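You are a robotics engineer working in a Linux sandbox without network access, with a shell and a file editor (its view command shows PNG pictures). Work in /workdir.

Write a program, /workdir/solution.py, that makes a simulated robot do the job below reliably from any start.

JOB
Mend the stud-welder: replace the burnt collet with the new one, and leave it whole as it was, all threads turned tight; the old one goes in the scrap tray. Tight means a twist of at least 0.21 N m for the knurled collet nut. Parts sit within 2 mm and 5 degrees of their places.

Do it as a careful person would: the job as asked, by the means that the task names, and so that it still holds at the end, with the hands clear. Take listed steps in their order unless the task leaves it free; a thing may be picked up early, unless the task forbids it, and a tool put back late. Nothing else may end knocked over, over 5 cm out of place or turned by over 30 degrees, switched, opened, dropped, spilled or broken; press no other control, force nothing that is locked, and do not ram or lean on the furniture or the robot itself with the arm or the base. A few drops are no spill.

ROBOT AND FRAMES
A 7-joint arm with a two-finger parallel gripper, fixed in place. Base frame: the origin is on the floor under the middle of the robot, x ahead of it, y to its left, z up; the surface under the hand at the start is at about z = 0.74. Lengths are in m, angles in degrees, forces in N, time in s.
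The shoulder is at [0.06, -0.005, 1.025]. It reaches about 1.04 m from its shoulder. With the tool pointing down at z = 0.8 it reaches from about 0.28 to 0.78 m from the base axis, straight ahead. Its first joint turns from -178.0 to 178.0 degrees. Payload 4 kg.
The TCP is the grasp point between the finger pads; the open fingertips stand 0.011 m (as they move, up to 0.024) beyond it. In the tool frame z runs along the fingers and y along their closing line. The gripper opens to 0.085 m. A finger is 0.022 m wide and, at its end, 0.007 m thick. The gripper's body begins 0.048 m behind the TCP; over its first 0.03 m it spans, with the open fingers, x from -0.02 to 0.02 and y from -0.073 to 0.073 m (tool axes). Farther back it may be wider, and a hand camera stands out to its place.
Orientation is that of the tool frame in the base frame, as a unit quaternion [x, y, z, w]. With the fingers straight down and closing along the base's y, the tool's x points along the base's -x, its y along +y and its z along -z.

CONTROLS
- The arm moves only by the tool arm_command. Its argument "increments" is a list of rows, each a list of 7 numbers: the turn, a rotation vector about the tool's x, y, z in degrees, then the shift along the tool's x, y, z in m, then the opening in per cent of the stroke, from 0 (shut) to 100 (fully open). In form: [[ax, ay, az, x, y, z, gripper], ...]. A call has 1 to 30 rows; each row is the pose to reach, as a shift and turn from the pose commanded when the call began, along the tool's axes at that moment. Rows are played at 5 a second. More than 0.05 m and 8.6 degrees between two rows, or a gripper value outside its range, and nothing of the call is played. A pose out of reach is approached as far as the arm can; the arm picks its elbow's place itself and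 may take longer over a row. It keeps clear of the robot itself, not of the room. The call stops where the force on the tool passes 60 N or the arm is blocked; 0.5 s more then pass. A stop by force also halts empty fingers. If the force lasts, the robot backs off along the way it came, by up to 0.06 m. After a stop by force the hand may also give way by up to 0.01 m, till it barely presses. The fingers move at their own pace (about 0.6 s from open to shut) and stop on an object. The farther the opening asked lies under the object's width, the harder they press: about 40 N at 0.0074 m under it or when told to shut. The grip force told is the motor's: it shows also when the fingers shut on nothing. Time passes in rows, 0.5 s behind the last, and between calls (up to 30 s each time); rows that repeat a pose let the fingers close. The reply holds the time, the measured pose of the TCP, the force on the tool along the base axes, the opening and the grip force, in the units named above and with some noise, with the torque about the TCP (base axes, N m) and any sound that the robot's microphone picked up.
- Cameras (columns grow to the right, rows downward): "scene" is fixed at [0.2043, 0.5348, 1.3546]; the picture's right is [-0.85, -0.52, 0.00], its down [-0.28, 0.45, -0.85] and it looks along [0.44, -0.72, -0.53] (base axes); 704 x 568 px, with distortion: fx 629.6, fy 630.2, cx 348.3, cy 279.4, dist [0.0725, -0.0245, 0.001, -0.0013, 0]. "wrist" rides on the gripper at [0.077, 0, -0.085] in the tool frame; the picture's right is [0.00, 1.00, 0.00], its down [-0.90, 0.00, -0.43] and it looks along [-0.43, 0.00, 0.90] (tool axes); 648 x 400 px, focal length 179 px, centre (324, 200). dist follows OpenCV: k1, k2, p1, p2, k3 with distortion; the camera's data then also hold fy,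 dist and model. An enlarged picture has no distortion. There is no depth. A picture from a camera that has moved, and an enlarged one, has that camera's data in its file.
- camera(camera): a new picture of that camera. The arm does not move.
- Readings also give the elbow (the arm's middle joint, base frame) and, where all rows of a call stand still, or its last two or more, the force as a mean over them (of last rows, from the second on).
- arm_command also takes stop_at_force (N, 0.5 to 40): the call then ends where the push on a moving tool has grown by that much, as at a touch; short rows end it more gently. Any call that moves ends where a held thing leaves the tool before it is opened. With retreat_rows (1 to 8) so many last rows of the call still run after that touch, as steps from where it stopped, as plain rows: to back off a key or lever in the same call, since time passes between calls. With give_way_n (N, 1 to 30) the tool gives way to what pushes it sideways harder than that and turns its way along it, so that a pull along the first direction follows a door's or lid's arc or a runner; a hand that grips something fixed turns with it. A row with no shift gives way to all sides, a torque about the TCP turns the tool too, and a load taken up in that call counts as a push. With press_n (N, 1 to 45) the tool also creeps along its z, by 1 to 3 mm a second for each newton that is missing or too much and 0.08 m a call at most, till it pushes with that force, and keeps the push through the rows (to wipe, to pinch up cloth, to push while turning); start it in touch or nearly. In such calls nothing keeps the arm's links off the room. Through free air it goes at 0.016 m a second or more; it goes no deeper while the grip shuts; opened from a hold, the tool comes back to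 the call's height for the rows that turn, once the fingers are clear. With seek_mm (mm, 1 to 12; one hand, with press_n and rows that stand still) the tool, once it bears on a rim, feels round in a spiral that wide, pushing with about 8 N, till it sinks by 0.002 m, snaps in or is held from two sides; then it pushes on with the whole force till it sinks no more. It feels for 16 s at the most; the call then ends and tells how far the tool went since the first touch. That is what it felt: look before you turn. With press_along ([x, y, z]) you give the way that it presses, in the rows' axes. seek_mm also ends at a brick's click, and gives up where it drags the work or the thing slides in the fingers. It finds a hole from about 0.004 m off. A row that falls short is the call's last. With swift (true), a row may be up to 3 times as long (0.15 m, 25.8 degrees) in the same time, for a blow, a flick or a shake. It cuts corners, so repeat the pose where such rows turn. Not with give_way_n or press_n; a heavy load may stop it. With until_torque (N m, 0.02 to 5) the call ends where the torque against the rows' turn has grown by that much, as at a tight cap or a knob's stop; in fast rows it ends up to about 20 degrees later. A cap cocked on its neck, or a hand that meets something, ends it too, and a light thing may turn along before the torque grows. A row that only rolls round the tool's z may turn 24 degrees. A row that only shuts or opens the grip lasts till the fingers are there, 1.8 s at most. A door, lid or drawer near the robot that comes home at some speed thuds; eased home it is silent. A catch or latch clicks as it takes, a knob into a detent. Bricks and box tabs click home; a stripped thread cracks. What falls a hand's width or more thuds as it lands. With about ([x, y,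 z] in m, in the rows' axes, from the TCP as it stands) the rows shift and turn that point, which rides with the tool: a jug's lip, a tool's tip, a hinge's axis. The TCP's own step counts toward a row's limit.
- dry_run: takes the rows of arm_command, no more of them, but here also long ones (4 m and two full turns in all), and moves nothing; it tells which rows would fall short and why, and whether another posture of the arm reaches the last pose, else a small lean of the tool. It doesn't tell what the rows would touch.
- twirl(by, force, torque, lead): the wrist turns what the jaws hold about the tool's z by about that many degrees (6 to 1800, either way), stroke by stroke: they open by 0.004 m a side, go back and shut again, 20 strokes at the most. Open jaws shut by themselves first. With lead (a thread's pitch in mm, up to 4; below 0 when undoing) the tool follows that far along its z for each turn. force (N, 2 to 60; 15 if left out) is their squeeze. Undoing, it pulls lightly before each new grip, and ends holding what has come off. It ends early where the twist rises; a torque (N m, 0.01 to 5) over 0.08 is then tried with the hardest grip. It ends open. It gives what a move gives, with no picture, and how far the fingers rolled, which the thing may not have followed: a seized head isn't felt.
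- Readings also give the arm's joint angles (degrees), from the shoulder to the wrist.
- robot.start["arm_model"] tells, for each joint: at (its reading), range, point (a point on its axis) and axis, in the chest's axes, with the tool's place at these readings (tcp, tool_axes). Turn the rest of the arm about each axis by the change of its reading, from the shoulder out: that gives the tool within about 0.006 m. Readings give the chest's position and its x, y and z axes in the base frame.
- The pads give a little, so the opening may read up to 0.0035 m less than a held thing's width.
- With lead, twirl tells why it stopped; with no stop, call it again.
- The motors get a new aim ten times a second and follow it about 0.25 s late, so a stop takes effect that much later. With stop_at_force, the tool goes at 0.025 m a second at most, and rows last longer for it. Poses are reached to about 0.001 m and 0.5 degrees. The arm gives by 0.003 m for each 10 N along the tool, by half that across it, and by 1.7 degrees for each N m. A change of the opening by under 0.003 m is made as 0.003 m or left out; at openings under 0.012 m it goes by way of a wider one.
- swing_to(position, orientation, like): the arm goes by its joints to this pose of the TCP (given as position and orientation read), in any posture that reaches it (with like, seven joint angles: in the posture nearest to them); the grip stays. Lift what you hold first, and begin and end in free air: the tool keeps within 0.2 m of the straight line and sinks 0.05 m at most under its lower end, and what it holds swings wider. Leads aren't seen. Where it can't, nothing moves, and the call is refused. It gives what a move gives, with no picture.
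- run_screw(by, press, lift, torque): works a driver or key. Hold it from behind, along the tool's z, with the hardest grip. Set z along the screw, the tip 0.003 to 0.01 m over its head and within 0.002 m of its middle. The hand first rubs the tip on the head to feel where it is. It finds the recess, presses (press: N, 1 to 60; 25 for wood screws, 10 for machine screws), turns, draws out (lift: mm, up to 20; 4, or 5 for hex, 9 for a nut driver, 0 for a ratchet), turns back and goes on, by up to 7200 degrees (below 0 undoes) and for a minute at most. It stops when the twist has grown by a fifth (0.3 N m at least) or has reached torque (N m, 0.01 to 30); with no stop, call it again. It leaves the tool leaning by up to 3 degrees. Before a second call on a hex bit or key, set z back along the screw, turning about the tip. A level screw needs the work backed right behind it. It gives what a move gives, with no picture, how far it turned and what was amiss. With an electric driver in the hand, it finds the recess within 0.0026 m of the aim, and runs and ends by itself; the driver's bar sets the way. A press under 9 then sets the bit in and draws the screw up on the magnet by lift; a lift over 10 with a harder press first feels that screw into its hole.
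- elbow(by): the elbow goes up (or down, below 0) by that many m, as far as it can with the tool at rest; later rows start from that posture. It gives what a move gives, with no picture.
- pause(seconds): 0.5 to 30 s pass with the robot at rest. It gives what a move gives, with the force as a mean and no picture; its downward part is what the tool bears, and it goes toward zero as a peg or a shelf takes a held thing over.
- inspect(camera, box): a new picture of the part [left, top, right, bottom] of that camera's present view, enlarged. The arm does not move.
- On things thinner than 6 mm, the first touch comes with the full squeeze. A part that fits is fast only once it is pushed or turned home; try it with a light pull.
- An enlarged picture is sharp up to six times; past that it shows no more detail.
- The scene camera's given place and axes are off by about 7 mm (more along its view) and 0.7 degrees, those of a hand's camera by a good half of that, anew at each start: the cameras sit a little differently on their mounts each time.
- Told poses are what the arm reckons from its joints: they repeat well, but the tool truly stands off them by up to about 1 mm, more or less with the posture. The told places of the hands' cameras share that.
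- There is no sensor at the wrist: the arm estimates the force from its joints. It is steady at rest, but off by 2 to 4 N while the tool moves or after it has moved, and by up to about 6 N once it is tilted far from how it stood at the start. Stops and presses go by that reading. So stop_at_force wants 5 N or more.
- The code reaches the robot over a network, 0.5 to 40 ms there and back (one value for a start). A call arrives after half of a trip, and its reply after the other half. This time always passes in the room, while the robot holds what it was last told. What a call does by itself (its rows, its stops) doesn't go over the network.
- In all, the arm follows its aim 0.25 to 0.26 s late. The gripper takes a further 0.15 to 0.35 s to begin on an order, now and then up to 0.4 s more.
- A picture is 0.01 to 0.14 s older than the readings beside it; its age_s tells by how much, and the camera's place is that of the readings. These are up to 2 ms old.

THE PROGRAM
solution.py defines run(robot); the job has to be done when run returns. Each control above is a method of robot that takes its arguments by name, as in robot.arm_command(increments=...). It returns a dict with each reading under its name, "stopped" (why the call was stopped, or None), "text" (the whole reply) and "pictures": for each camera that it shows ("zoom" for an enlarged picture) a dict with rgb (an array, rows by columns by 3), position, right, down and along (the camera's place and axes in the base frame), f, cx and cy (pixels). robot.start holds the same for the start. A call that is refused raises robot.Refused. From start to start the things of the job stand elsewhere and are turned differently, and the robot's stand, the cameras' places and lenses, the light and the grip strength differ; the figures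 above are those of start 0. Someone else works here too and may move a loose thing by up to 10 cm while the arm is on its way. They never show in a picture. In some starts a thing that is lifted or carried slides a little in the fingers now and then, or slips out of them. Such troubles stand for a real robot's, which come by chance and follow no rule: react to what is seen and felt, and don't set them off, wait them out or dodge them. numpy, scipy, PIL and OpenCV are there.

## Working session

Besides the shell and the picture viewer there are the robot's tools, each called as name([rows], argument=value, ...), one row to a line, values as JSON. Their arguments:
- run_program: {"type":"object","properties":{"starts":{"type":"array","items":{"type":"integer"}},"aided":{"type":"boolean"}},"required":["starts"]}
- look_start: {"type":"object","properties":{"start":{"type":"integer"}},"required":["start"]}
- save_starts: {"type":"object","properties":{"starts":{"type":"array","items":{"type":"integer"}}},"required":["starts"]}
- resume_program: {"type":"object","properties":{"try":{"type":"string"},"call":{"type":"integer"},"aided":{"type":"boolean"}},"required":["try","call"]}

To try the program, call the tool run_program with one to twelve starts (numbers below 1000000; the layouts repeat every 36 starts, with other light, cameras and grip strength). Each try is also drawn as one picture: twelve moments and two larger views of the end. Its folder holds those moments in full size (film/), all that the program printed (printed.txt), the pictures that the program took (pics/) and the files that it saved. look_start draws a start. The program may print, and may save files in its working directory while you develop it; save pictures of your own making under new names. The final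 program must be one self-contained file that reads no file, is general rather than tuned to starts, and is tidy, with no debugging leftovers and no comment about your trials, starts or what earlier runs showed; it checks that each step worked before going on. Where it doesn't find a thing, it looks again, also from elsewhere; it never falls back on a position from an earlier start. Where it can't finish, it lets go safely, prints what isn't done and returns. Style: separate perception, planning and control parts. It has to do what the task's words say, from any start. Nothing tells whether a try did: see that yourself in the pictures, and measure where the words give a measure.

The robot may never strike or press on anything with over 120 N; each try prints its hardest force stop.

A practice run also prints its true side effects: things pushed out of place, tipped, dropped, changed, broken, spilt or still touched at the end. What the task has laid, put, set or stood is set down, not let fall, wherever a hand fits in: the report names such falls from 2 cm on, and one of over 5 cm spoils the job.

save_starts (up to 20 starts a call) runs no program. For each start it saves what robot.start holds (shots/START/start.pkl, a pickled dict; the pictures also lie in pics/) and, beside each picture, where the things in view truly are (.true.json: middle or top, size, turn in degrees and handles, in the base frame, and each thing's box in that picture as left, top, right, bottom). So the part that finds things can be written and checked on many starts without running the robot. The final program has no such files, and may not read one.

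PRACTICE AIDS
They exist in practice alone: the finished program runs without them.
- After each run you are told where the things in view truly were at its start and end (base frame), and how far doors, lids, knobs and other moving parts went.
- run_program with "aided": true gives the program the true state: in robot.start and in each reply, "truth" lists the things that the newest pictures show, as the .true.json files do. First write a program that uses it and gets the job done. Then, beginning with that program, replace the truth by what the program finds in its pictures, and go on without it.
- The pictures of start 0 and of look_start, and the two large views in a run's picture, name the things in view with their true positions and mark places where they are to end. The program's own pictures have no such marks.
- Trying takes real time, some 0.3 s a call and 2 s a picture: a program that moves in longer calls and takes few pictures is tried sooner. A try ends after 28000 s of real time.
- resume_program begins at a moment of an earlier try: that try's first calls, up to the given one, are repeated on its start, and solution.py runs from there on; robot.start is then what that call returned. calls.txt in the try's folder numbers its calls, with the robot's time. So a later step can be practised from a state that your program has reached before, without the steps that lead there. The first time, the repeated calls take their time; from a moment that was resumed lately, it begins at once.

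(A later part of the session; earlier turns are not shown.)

```bash
cd /workdir; cat $(ls -d runs/* | tail -1)/log.txt | cut -c1-220
```

```text
[  3    5] spot_welder None (5.2s)
[  5   13] spot_welder [ 587.3 -229.2  740. ] lean 0.0 yaw 0.0 (3.3s)
[ 24   45]    roll estimate off by -13 [-12.0, 44.7, 28.8, 62.9, -20.5, 77.1, -99.8]
[ 25   45] _measure_welder [ 589.5 -229.3  740. ] lean 0.0 yaw 0.2 mount [-2.9  0.6  4.8 -0.2 -0.  -0.5] [0.86, 0.86, 0.86, 0.86, 0.85, 0.84] (2.4s)
[ 25   45] ## Done: find the welder
[ 27   52] find_tray [590.5 162.4 740. ] lean 0.0 yaw 90.2 
[ 27   52] ## Done: find the scrap tray
[ 31   59] locate new collet near [558.9 -10.2 777. ] -> [559.4  -7.4 744. ] lean 0.0 yaw 0.0 err [-0.6  0.6 -0. ] tilt 0 [0.86, 0.84, 0.41, 0.22, 0.22, 0.23] (1.2s)
[ 31   59] ## Done: find the new collet
[ 31   59] plan_grasp gun foot [ 589.5 -229.3  886. ] angles [-89.8   0.    0. ] posture [599.8  64.8 -66.9] open 0.057999999999999996 
[ 34   69] locate_again gun foot moved [-0.  -0.1  0. ] err [-0.5  0.6 -0.1] tilt 0 [0.82] 
[ 36   74]    heard pop
[ 36   74] plan_parking [ 389.6 -269.   763.6] angles [-89.9  -0.    0. ] posture [425.   29.  -51.2] 
[ 38   78] locate_in_hand gun foot slid [-0.2  0.4 -0. ] turned [-0.  0. -0.] err [-0.1  0.2  0.6] tilt 0 [0.81] 
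[ 39   81] _lower_onto gap 0.1 F [0.9, 1.5, -0.7] off [-0.3 -0.1  0. ] 
[ 41   84] ## Done: take the gun foot off
[ 41   84] plan_grasp spatter guard [ 589.5 -229.3  856.5] angles [-89.8   0.    0. ] posture [592.1  60.8 -66.9] open 0.06 
[ 45   93] locate_again spatter guard moved [ 0.  -0.5  0. ] err [-0.4  0.3  0. ] tilt 0 [0.73] 
[ 47   97] plan_parking [ 489.5 -388.7  763.3] angles [-89.8  -0.    0. ] posture [578.   49.5 -48.1] 
[ 49  101] locate_in_hand spatter guard slid [-0.8 -0.  -0.1] turned [ 1. -0.  0.] err [ 0.1  1.  -0.2] tilt 1 [0.57, 0.6] 
[ 50  105] _lower_onto gap -0.2 F [-0.1, -0.4, 0.2] off [-0.2 -0.2  0. ] 
[ 52  108] ## Done: take the spatter guard off
[ 56  116] locate_again collet nut moved [-0.  -0.2  0. ] err [-0.5  0.5  0. ] tilt 0 [0.68] 
[ 57  118]    roll estimate off by -17 [-9.1, 48.1, 28.5, 73.7, -23.4, 64.1, -100.0]
[128  251] _unscrew [ 589.5 -229.3  836.1] lean 0.0 yaw 0.2 
[129  254] plan_parking [ 449.5 -109.2  764.1] angles [-89.8   0.1   0. ] posture [406.3  26.7 -74.6] 
[131  258] locate_in_hand collet nut slid [-0.3  0.5 -0.1] turned [-0.1 -0.  -0. ] err [-0.1  1.4 -0.1] tilt 0 [0.64] 
[132  261] _lower_onto gap 0.3 F [-1.7, 0.4, 0.0] off [0.3 0.1 0. ] 
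[134  264] ## Done: unscrew the collet nut
[134  264] plan_grasp burnt collet [ 589.5 -229.3  872. ] angles [-89.8   0.    0. ] posture [596.   62.9 -66.9] open 0.032 
[138  273] locate_again burnt collet moved [-0.1  0.3  0. ] err [-0.6  1.   0. ] tilt 0 [0.84] 
[142  283] find_tray [589.  163.8 740. ] lean 0.0 yaw 90.0 
[142  283] plan_scrapping [589.2 163.4 797.4] angles [-72.5   0.1  -0. ] posture [561.3  50.5 -90.1] 
[144  286] locate_in_hand burnt collet slid [-0.   0.1 -0.5] turned [0.5 0.  0. ] err [-0.6  0.2  0.5] tilt 1 [0.57, 0.58] 
[145  290] _lower_onto gap 0.3 F [-0.9, 0.7, -1.8] off [ 0.4 -0.2  0. ] 
[150  296] find_tray [588.8 162.3 740. ] lean 0.0 yaw 90.1 
[154  301] locate burnt collet near [589.6 163.2 781.4] -> [589.5 163.1 744.4] lean 0.0 yaw 0.0 err [-0.5  0.1  0.4] tilt 0 max 0.81 of 8 (1.4s)
[154  301] ## Done: put the burnt collet in the scrap tray
[158  309] locate new collet near [559.4  -7.4 781. ] -> [559.3  -7.4 744. ] lean 0.0 yaw 0.0 err [-0.7  0.6 -0. ] tilt 0 max 0.59 of 20 (3.5s)
[158  309] plan_grasp new collet [559.3  -7.4 798. ] angles [-105.    0.    0.] posture [ 506.1   43.3 -104.7] open 0.032 (1.4s)
[161  320] locate_again new collet moved [0.4 0.4 0. ] err [-0.3  0.9 -0. ] tilt 0 [0.76] 
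[165  329] locate_in_hand new collet slid [-1.6  0.3  2.4] turned [-0.5  0.1 -0. ] err [-0.3  2.4 -2.9] tilt 1 [0.58, 0.66] 
[165  329] look_in_hand welder [ 589.4 -229.2  740. ] lean 0.0 yaw 0.2 [0.88] 
[167  332] _lower_onto gap 13.9 F [-0.9, 1.3, -1.7] off [0.1 0.7 0. ] 
[168  332] locate_in_hand new collet slid [-0.   0.2  0.2] turned [ 0. -0.  0.] err [-0.7  2.4 -3.3] tilt 1 [0.69] 
[170  335] _lower_onto gap 13.5 F [-1.7, 1.5, -0.2] off [-0.3  0.8  0. ] 
[172  338] _lower_onto gap -2.9 F [-1.0, 3.5, 3.9] off [0.9 1.1 2.9] 
[178  345] locate new collet near [ 589.6 -228.   852.2] -> [ 589.3 -229.5  817.7] lean 0.0 yaw 15.0 err [-0.7  0.5 -0.3] tilt 0 [0.65, 0.62] 
[178  345] ## Done: fit the new collet
[182  351] locate collet nut near [ 449.3 -108.7  750.3] -> [ 449.3 -109.   740.1] lean 0.0 yaw 0.2 err [-0.7 -0.   0.1] tilt 0 [0.63, 0.62] 
[182  351] plan_grasp collet nut [ 449.3 -109.   766.2] angles [-74.8   0.    0. ] posture [406.1  26.9 -59.9] open 0.052000000000000005 
[185  358] locate_again collet nut moved [-0.2  0.5  0. ] err [-0.9  0.5  0.1] tilt 0 [0.64] 
[189  367] locate_in_hand collet nut slid [-0.2  0.6  0.7] turned [-0.1 -0.  -0. ] err [-1.   1.9 -0.6] tilt 0 [0.75] 
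[189  367] look_in_hand welder [ 589.1 -229.2  740. ] lean 0.0 yaw 0.2 [0.9] 
[191  373] _lower_onto gap -0.8 F [-1.0, 1.6, 0.8] off [-0.1  0.4  0. ] 
[194  384]    twirl 100.0  z 852.7 [-0.4 -1.1 -2. ]
[196  395]    twirl 100.0  z 853.6 [-0.3 -1.1 -1.8]
[198  406]    twirl 100.0  z 852.7 [ 1.2 -0.6 -1.5]
[200  417]    twirl 100.0  z 852.8 [ 0.2 -1.7  0.6]
[202  428]    twirl 100.0  z 852.8 [ 1.5 -0.9  0. ]
[204  438]    twirl 100.0  z 853.7 [-1.3 -0.7 -1. ]
[206  449]    twirl 100.0  z 853.0 [ 1.6 -0.3 -0.8]
[208  460]    twirl 100.0  z 853.2 [ 0.1 -0.2 -3. ]
[210  471]    twirl 100.0  z 852.9 [ 2.9 -1.2  0.3]
[212  482]    twirl 100.0  z 853.6 [-0.4 -0.5 -0.4]
[214  500]    twirl 67.0 t rose to the torque asked for z 853.3 [ 2.2  0.9 -1. ]
[216  515]    twirl 1.0 t rose to the torque asked for z 853.3 [ 2.4 -0.8 -0.1]
[222  522] locate collet nut near [ 589.1 -229.2  835. ] -> [ 589.6 -229.3  824.8] lean 0.0 yaw 0.2 err [-0.4  0.7 -0.2] tilt 0 [0.83, 0.82] 
[222  522] ## Done: screw the collet nut on tight
[226  529] locate spatter guard near [ 489.3 -388.9  751.6] -> [ 489.  -388.9  739.8] lean 0.0 yaw 0.2 err [ 0.   1.1 -0.2] tilt 0 [0.81, 0.81] 
[226  529] plan_grasp spatter guard [ 489.  -388.9  763.3] angles [-74.8   0.    0. ] posture [577.7  49.4 -33. ] open 0.06 
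[229  536] locate_again spatter guard moved [-0.1 -0.1  0. ] err [-0.1  1.  -0.2] tilt 0 [0.72] 
[232  542]    stop stopped in row 5: the held thing left the tool; the commanded pose is now the measured one
[233  546] ## Trying again, as the spatter guard slipped out of the fingers
[243  564] locate spatter guard near [ 490.6 -390.8  751.5] -> [ 490.8 -390.4  739.5] lean 0.0 yaw 0.0 err [-0.2  0.6 -0.5] tilt 0 [0.89, 0.89, 0.5, 0.16, 0.19, 0.16] (1.3s)
[243  564] plan_grasp spatter guard [ 490.8 -390.4  763. ] angles [-45.   0.   0.] posture [580.   49.7  -3.2] open 0.06 
[246  572] locate_again spatter guard moved [-0.5  0.1  0. ] err [-0.7  0.7 -0.5] tilt 0 [0.62] 
[250  580] locate_in_hand spatter guard slid [0.1 0.1 0.2] turned [ 0.1  0.1 -0. ] err [-0.5  0.7 -0.5] tilt 0 [0.57, 0.54] 
[250  580] look_in_hand welder [ 589.2 -229.2  740. ] lean 0.0 yaw 0.2 [0.91] 
[252  587] _lower_onto gap -1.0 F [1.1, 0.7, 0.8] off [0.1 0.2 0. ] 
[258  593] locate spatter guard near [ 589.3 -229.   843.5] -> [ 589.1 -229.4  832.7] lean 0.0 yaw -44.9 err [-0.9  0.6 -0.3] tilt 0 [0.84, 0.83] 
[258  593] ## Done: fit the spatter guard
[261  602]    roll estimate off by -37 [-4.7, 40.0, 52.5, 106.8, -39.3, 53.5, -113.3]
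[262  602] locate gun foot near [ 388.8 -269.3  759.1] -> [ 388.8 -269.5  740.5] lean 0.0 yaw 0.1 err [-0.2  0.5  0.1] tilt 0 [0.91, 0.91] 
[262  602] plan_grasp gun foot [ 388.8 -269.5  764.1] angles [-89.9   0.    0. ] posture [424.8  29.  -51.1] open 0.057999999999999996 
[265  611] locate_again gun foot moved [ 0.2 -0.2  0. ] err [-0.   0.3  0.1] tilt 0 [0.88] 
[269  619] locate_in_hand gun foot slid [-0.2  0.4  3.8] turned [ 0.1 -0.  -0. ] err [-0.1  0.7  0.7] tilt 0 [0.83] 
[269  619] look_in_hand welder [ 589.3 -229.3  740. ] lean 0.0 yaw 0.2 [0.93] 
[271  623] _lower_onto gap 1.3 F [-1.2, 1.8, 0.0] off [ 0.6 -0.3  0. ] 
[276  632]    heard snap
[276  632]    press z 913.0 [-9.9, 6.0, 36.3]
[277  634]    stop stopped in row 5: the held thing left the tool; the commanded pose is now the measured one
[277  634] ## Trying again, as the part slipped out of the fingers
[278  636] plan_grasp gun foot [ 589.9 -229.6  887.3] angles [-89.8   0.    0. ] posture [600.6  65.  -66.8] open 0.057999999999999996 
[281  642] locate_again gun foot moved [-0.8 -1.2  0. ] err [-0.9 -0.8  1.2] tilt 0 [0.57] 
[283  646]    heard pop
[285  647] locate_in_hand gun foot slid [-0.6  0.4  1.1] turned [-0.2  0.   0. ] err [-0.6  0.3  1.1] tilt 0 [0.7] 
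[285  647] look_in_hand welder [ 589.3 -229.3  740. ] lean 0.0 yaw 0.2 [0.91] 
[287  651] _lower_onto gap 1.4 F [-1.1, 0.4, 0.9] off [ 0.1 -0.5  0. ] 
[292  660]    heard snap
[292  660]    press z 913.0 [-9.1, 7.2, 36.0]
[293  662]    stop stopped in row 5: the held thing left the tool; the commanded pose is now the measured one
[293  662] ## Trying again, as the part slipped out of the fingers
[294  664] plan_grasp gun foot [ 589.4 -229.9  887.6] angles [-89.8   0.    0. ] posture [600.4  65.  -66.8] open 0.057999999999999996 
[297  670] locate_again gun foot moved [-0.1 -1.2  0. ] err [-0.7 -1.1  1.6] tilt 0 [0.57] 
[299  674]    heard pop
[301  675] locate_in_hand gun foot slid [-0.4  0.4  0.6] turned [-0.1 -0.  -0. ] err [-0.2 -1.   0.8] tilt 0 [0.67] 
[301  675] look_in_hand welder [ 589.3 -229.3  740. ] lean 0.0 yaw 0.2 [0.92] 
[303  679] _lower_onto gap 1.8 F [-0.3, 0.6, 0.4] off [-0.2 -1.   0. ] 
[308  688]    heard snap
[308  688]    press z 913.4 [-11.2, 5.7, 36.4]
[309  689] ## Trying again, as the arm fell short (out of reach)
[310  691] plan_grasp gun foot [ 589.2 -230.4  888.1] angles [-89.9   0.    0. ] posture [600.5  65.1 -66.8] open 0.057999999999999996 
[313  697] locate_again gun foot moved [ 0.1 -1.2  0. ] err [-0.7 -1.6  2.1] tilt 0 [0.57] 
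[315  701]    heard pop
[317  702] locate_in_hand gun foot slid [-2.4  0.6  2.6] turned [ 0.2 -0.  -0. ] err [-0.9  1.2  0.4] tilt 0 [0.6, 0.85] 
[317  702] look_in_hand welder [ 589.1 -229.1  740. ] lean 0.0 yaw 0.2 [0.72] 
[319  706] _lower_onto gap 0.4 F [0.8, -0.8, -0.7] off [-0.   0.2  0. ] 
[324  715]    heard snap
[324  715]    press z 912.7 [-5.4, 6.0, 35.0]
[325  717]    stop stopped in row 5: the held thing left the tool; the commanded pose is now the measured one
[325  717] ## Trying again, as the part slipped out of the fingers
[326  719] plan_grasp gun foot [ 589.  -228.9  886.6] angles [-90.   0.   0.] posture [599.4  64.8 -67.1] open 0.057999999999999996 
[329  725] locate_again gun foot moved [ 0.4 -0.9  0. ] err [-0.6  0.2  0.5] tilt 0 [0.75] 
[331  729]    heard pop
[333  731] locate_in_hand gun foot slid [-0.3  0.5  0.6] turned [-0.1  0.  -0. ] err [-1.   0.1 -0.1] tilt 0 [0.83] 
[333  731] look_in_hand welder [ 589.  -229.2  740. ] lean 0.0 yaw 0.2 [0.94] 
[335  735] _lower_onto gap 0.9 F [-0.7, 0.8, 0.6] off [ 0. -0.  0.] 
[340  743]    heard snap
[340  743]    press z 913.0 [-11.4, 5.8, 37.1]
[341  745]    stop stopped in row 5: the held thing left the tool; the commanded pose is now the measured one
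[341  745] ## Trying again, as the part slipped out of the fingers
[342  747] ## Stopping, as one step failed again and again. Not done: fit the gun foot
```

```bash
cd /workdir && wc -l src/*.py debug.py && cat build.sh && cat src/00_head.py src/10_geometry.py src/20_models.py
```

```text
   24 src/00_head.py
  211 src/10_geometry.py
  121 src/20_models.py
  224 src/30_camera.py
  172 src/35_finding.py
  318 src/50_planning.py
   99 src/60_control.py
  171 src/70_looking.py
  163 src/80_handling.py
   93 src/90_job.py
   77 debug.py
 1673 total
#!/bin/bash
cd /workdir; cat src/*.py "$@" > solution.py; python3 -m py_compile solution.py && (python3 -m pyflakes solution.py 2>/dev/null | head)
"""Mend a stud-welder: swap its burnt collet for the new one and put the head together again.

The head is a stack on one upright spindle: collet, knurled nut, spatter guard, and the gun foot on two pins.
Parts of this file: geometry, models of the things, perception, planning, control, the job.
Lengths are in m, angles in degrees and forces in N, unless it says otherwise.
"""
from copy import copy
from dataclasses import dataclass
from itertools import islice, product

import cv2
import numpy as np
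from scipy import ndimage
from scipy.spatial.transform import Rotation


class Mishap(Exception):
    """A step went wrong in a way that another try may mend."""


class GiveUp(Exception):
    """The job can't be finished."""


# ======================================================================================================
# Geometry
# ======================================================================================================

MM = 0.001
UP = np.array([0.0, 0.0, 1.0])


def turn(axis, degrees):
    return Rotation.from_euler(axis, degrees, degrees=True).as_matrix()


def wrap(degrees, period=360.0):
    return (degrees + period / 2) % period - period / 2


def bearing(vector):
    return float(np.degrees(np.arctan2(vector[1], vector[0])))


def at_height(point, z):
    return np.array([point[0], point[1], z], float)


def flat_distance(a, b):
    return float(np.hypot(a[0] - b[0], a[1] - b[1]))


def angle_between(a, b):
    return float(np.degrees(np.arctan2(np.linalg.norm(np.cross(a, b)), np.dot(a, b))))


def unit(vector):
    return vector / np.linalg.norm(vector)


def grid(xs, ys, zs):
    return np.stack(np.meshgrid(xs, ys, zs, indexing="ij"), -1).reshape(-1, 3)


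def spaced(reach, step):
    """Steps to both sides of 0, as far as reach."""
    count = int(round(reach / step))
    return np.arange(-count, count + 1) * step


class Pose:
    """A rigid placement: origin p, and axes as the columns of R."""

    def __init__(self, p, R=None):
        self.p = np.array(p, float)
        self.R = np.eye(3) if R is None else np.array(R, float)

    def __matmul__(self, other):
        return Pose(self.apply(other.p), self.R @ other.R)

    def apply(self, points):
        return np.asarray(points, float) @ self.R.T + self.p

    def undo(self, points):
        return (np.asarray(points, float) - self.p) @ self.R

    def inverse(self):
        return Pose(-self.p @ self.R, self.R.T)

    def shifted(self, by):
        return Pose(self.p + by, self.R)

    def turn_to(self, other):
        """The rotation vector, about this pose's own axes, that leads to the other's orientation."""
        return Rotation.from_matrix(self.R.T @ other.R).as_rotvec(degrees=True)

    @property
    def axis(self):
        return self.R[:, 2]

    @property
    def yaw(self):
        return bearing(self.R[:, 0])

    @property
    def lean(self):
        return angle_between(self.axis, UP)


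class Round:
    """A cylinder or cone along z, sizes in mm. edges names what shows of it in a picture:
    t top rim, b bottom rim, s sides, h top of the bore, u underside of the bore."""

    def __init__(self, radius, z0, z1, top_radius=None, bore=0.0, at=(0, 0), edges=""):
        self.r0, self.r1 = radius * MM, (radius if top_radius is None else top_radius) * MM
        self.z0, self.z1, self.bore = z0 * MM, z1 * MM, bore * MM
        self.centre, self.edges = np.array([at[0], at[1], 0.0]) * MM, edges
        widest = max(self.r0, self.r1)
        self.low, self.high = self.centre + (-widest, -widest, self.z0), self.centre + (widest, widest, self.z1)

    def distance(self, q):
        r, z = np.hypot(q[..., 0] - self.centre[0], q[..., 1] - self.centre[1]), q[..., 2]
        side = r - (self.r0 + (self.r1 - self.r0) * np.clip((z - self.z0) / (self.z1 - self.z0), 0, 1))
        if self.bore:
            side = np.maximum(side, self.bore - r)
        return _extruded(side, np.maximum(self.z0 - z, z - self.z1))

    def _ring(self, radius, z, count):
        a = (np.arange(count) + 0.5) * 2 * np.pi / count
        points = np.stack([radius * np.cos(a), radius * np.sin(a), np.full(count, z)], 1) + self.centre
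        return points, np.stack([-np.sin(a), np.cos(a), np.zeros(count)], 1)

    def hull(self):
        return np.vstack([self._ring(self.r0, self.z0, 20)[0], self._ring(self.r1, self.z1, 20)[0]])

    def outline(self, eye, spacing):
        """Lists (points, tangents) of each edge, as seen from eye."""
        rings = {"t": (self.r1, self.z1), "b": (self.r0, self.z0), "h": (self.bore, self.z1), "u": (self.bore, self.z0)}
        found = [self._ring(r, z, max(12, int(2 * np.pi * r / spacing)))
                 for key, (r, z) in rings.items() if key in self.edges]
        e = eye - self.centre
        grazing = (self.r0 + (self.r1 - self.r0) * (e[2] - self.z0) / (self.z1 - self.z0)) / max(np.hypot(*e[:2]), 1e-9)
        if "s" in self.edges and abs(grazing) < 1:
            for sign in (-1, 1):
                a = np.arctan2(e[1], e[0]) + sign * np.arccos(grazing)
                out = np.array([np.cos(a), np.sin(a), 0.0])
                found.append(_segment(self.centre + self.r0 * out + self.z0 * UP,
                                      self.centre + self.r1 * out + self.z1 * UP, spacing))
        return found


class Prism:
    """A convex polygon (corners anticlockwise) drawn out along z, sizes in mm. edges: t top, b bottom outline."""

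    def __init__(self, corners, z0, z1, edges=""):
        self.corners, self.z0, self.z1, self.edges = np.array(corners, float) * MM, z0 * MM, z1 * MM, edges
        sides = np.roll(self.corners, -1, 0) - self.corners
        self.normals = sides[:, ::-1] * (1, -1) / np.linalg.norm(sides, axis=1, keepdims=True)
        self.limits = np.sum(self.normals * self.corners, 1)
        self.low, self.high = np.append(self.corners.min(0), self.z0), np.append(self.corners.max(0), self.z1)

    def distance(self, q):
        side = (q[..., :2] @ self.normals.T - self.limits).max(-1)
        return _extruded(side, np.maximum(self.z0 - q[..., 2], q[..., 2] - self.z1))

    def _polygon(self, z):
        return np.column_stack([self.corners, np.full(len(self.corners), z)])

    def hull(self):
        return np.vstack([self._polygon(self.z0), self._polygon(self.z1)])

    def outline(self, eye, spacing):
        polygons = [self._polygon(z) for key, z in (("t", self.z1), ("b", self.z0)) if key in self.edges]
        return [_segment(a, b, spacing) for polygon in polygons for a, b in zip(polygon, np.roll(polygon, -1, 0))]


def slab(length_x, length_y, z0, z1, corner=0.0, at=(0, 0), edges=""):
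    """A box with rounded upright corners, sizes in mm."""
    core, corners = np.array([length_x, length_y]) / 2 - corner, []
    for quadrant, signs in enumerate([(1, 1), (-1, 1), (-1, -1), (1, -1)]):
        for a in (quadrant + np.linspace(0, 1, 6 if corner else 1)) * np.pi / 2:
            corners.append(at + core * signs + corner * np.array([np.cos(a), np.sin(a)]))
    return Prism(corners, z0, z1, edges)


def _extruded(a, b):
    return np.hypot(np.maximum(a, 0), np.maximum(b, 0)) + np.minimum(np.maximum(a, b), 0)


def _segment(a, b, spacing):
    length = np.linalg.norm(b - a)
    count = max(1, int(length / spacing))
    return a + np.outer((np.arange(count) + 0.5) / count, b - a), np.tile((b - a) / length, (count, 1))


@dataclass
class Body:
    """A shape (a list of Round and Prism solids) at a pose."""
    shape: list
    pose: Pose

    def distance(self, points):
        q = self.pose.undo(points)
        return np.min([solid.distance(q) for solid in self.shape], axis=0)

    def hides(self, points, eye, depth):
        """Which of the points' lines of sight to the eye pass through the body by more than depth."""
        start = self.pose.undo(points)
        sight = self.pose.undo(eye) - start
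        sight[np.abs(sight) < 1e-9] = 1e-9
        hidden = np.zeros(len(start), bool)
        for solid in self.shape:
            low, high = (solid.low - start) / sight, (solid.high - start) / sight
            enter, leave = np.maximum(np.minimum(low, high).max(1), 0), np.minimum(np.maximum(low, high).min(1), 0.9)
            hit = (enter < leave) & ~hidden
            if hit.any():
                steps = enter[hit, None] + (leave - enter)[hit, None] * np.linspace(0.02, 0.98, 20)
                hidden[hit] = solid.distance(start[hit, None] + steps[..., None] * sight[hit, None]).min(1) < -depth
        return hidden

    def hulls(self):
        return [self.pose.apply(solid.hull()) for solid in self.shape]

    def corners(self):
        return np.vstack(self.hulls())

    def skin(self, step=3 * MM):
        """Points spread over the body's surface."""
        solids = [grid(*(np.linspace(a, b, int((b - a) / step) + 2) for a, b in zip(solid.low, solid.high)))
                  for solid in self.shape]
        points = self.pose.apply(np.vstack(solids))
        depth = self.distance(points)
        return np.vstack([points[(depth < 0.2 * step) & (depth > -0.8 * step)], self.corners()])


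# ======================================================================================================
# Models of the things (shapes in mm, each with its origin in the middle of its underside)
# ======================================================================================================

BENCH = 0.74
SIDES = (-1, 1)


@dataclass(eq=False)
class Thing:
    name: str
    shape: list
    colour: str         # the colour that it is known by
    patches: list       # the solids that show this colour
    rests: list         # the orientations in which it may be found

    def at(self, pose):
        return Body(self.shape, pose)

    @property
    def mark(self):
        """The middle of its main patch of colour."""
        return (self.patches[0].low + self.patches[0].high) / 2


@dataclass(eq=False)
class Part(Thing):
    width: float        # across the grip
    grip_at: float      # the height on its axis at which the pads take it
    seat: float         # the height of its underside on the welder
    entry: float        # the height of what it is slipped over or into
    leans: tuple        # the leans of its axis at which it can be set down
    is_round: bool = True


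def round_rests(lying):
    return [np.eye(3), turn("y", 180)] + [turn("yz", (lying, yaw)) for yaw in range(0, 360, 15)]


def collet(name, colour):
    shape = [Round(5.85, 0, 17, edges="bs"), Round(8.9, 17, 21.8, edges="tbs"), Round(5.9, 21.8, 47.8, edges="s"),
             Round(5.9, 47.8, 54, top_radius=4.55, edges="ts")]
    return Part(name, shape, colour, [Round(5, 26, 48)], round_rests(97),
                width=12 * MM, grip_at=41 * MM, seat=78 * MM, entry=95 * MM, leans=(0, 97))


NEW_COLLET, BURNT_COLLET = collet("new collet", "warm"), collet("burnt collet", "dark")
NUT = Part("collet nut",
           [Round(15.8, 0, 16, bore=10, edges="bsu"), Round(15.05, 16, 19.9, bore=6.7, edges="th")],
           "warm", [Round(15, 2, 18, bore=11)], round_rests(90),
           width=32 * MM, grip_at=14 * MM, seat=85 * MM, entry=132 * MM, leans=(0, 90, 180))
GUARD = Part("spatter guard",
             [Round(19.7, 0, 12.8, bore=16.7, edges="bsu"), Round(19.9, 12.8, 15.8, bore=8.35, edges="th")],
             "pale", [Round(19, 8, 15, bore=12)], round_rests(90),
             width=40 * MM, grip_at=12 * MM, seat=93 * MM, entry=132 * MM, leans=(0, 90, 180))
FOOT = Part("gun foot",
            [slab(38.2, 128, 0, 9, corner=8.2, edges="tb"), Round(14.9, 9, 26.1, bore=10.85, edges="tsh"),
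             *(Round(4.15, 5, 9.01, at=(0, 52 * side), edges="t") for side in SIDES)],
            "warm", [Round(14.5, 12, 26, bore=11)], [turn("z", yaw) for yaw in range(0, 180, 5)],
            width=38 * MM, grip_at=12 * MM, seat=122.3 * MM, entry=134 * MM, leans=(0,), is_round=False)
STACK = (BURNT_COLLET, NUT, GUARD, FOOT)

THREAD_PITCH, THREAD_LENGTH = 1.5 * MM, 4.5 * MM

LABEL = slab(12.15, 85.6, 0, 7.7, at=(-51.2, 0), edges="t")
WELDER_PLATE = [slab(118.7, 148.7, 0, 6.7, edges="t")]
WELDER_WORKS = [
    LABEL,
    *(Round(6.9, 5, 8.2, at=(46.1 * a, 60.25 * b), edges="t") for a in SIDES for b in SIDES),    # washers
    Round(36, 6, 24), Round(30, 24, 61),                                                         # body
    Prism([(25.2, 0), (11, 60.3), (7, 63.3), (-7, 63.3), (-11, 60.3), (-25.2, 0),
           (-11, -60.3), (-7, -63.3), (7, -63.3), (11, -60.3)], 60, 69.7, edges="t"),            # yoke
    Round(12, 69, 82), Round(9.7, 82, 95.1, bore=6.05, edges="tsh"),                             # spindle
    *(Round(5.95, 69, 122.2, at=(0, 52 * side), edges="ts") for side in SIDES),                  # legs
    *(Round(3.9, 122.2, 130, at=(0, 52 * side), edges="s") for side in SIDES),                   # pins
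    *(Round(3.9, 130, 134.2, top_radius=2.75, at=(0, 52 * side), edges="t") for side in SIDES),
    Prism([(9.5, -28.5), (36.5, -61), (53.5, -47), (26.5, -14.5)], 10, 52),                      # cable
    Prism([(36.5, -61), (92.5, -128.5), (109.5, -114.5), (53.5, -47)], 0, 22)]                   # plug
WELDER_BARE = WELDER_PLATE + WELDER_WORKS


def raised(solid, by):
    """A copy of a solid, so many m higher."""
    twin = copy(solid)
    twin.z0, twin.z1, twin.low, twin.high = solid.z0 + by, solid.z1 + by, solid.low + by * UP, solid.high + by * UP
    return twin


WELDER = Thing("stud-welder", WELDER_BARE + [raised(solid, part.seat) for part in STACK for solid in part.shape],
               "warm", [raised(FOOT.patches[0], FOOT.seat), LABEL], [turn("z", yaw) for yaw in range(0, 360, 5)])

TRAY_SIZE, TRAY_FLOOR, TRAY_RIM = np.array([150, 110]), 4, 25
TRAY = [slab(*TRAY_SIZE, 0, TRAY_FLOOR),
        *(slab(4, TRAY_SIZE[1], 0, TRAY_RIM, at=(side * (TRAY_SIZE[0] / 2 - 2), 0)) for side in SIDES),
        *(slab(TRAY_SIZE[0], 4, 0, TRAY_RIM, at=(0, side * (TRAY_SIZE[1] / 2 - 2))) for side in SIDES)]

# ---- the hand, in the tool's frame -------------------------------------------------------------------

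FULLY_OPEN = 0.085
HAND_CAMERA = Pose([0.077, 0, -0.085], turn("zy", (90, -25.4)))
HAND_BACK = [Round(40, -200, -95), Round(48, -360, -200),                                   # housing and wrist
             slab(60, 44, -135, -82, at=(70, 0)), slab(46, 94, -195, -143, at=(53, 0)),     # cameras
             slab(22, 38, -152, -103, at=(-46, 0))]                                         # junction box


def fingertip(opening):
    """How far the fingertips stand beyond the TCP."""
    return float(np.interp(opening, [0.02, 0.04, 0.06, FULLY_OPEN], [0.024, 0.0225, 0.019, 0.011]))


def fingers(opening):
    inner, tip = opening / MM / 2, fingertip(opening) / MM
    shape = [slab(42, 70, -95, -52), slab(28, 140, -108, -56)]
    for side in SIDES:
        shape += [slab(22, 7, tip - 37.5, tip, at=(0, side * (inner + 3.5))),
                  slab(16, 8, tip - 45, tip - 5, at=(0, side * (inner + 10))),
                  slab(28, 34, tip - 70, tip - 38, at=(0, side * (inner + 17))),
                  slab(40, 16, tip - 70, tip - 45, at=(0, side * (inner + 5)))]
    return shape
```

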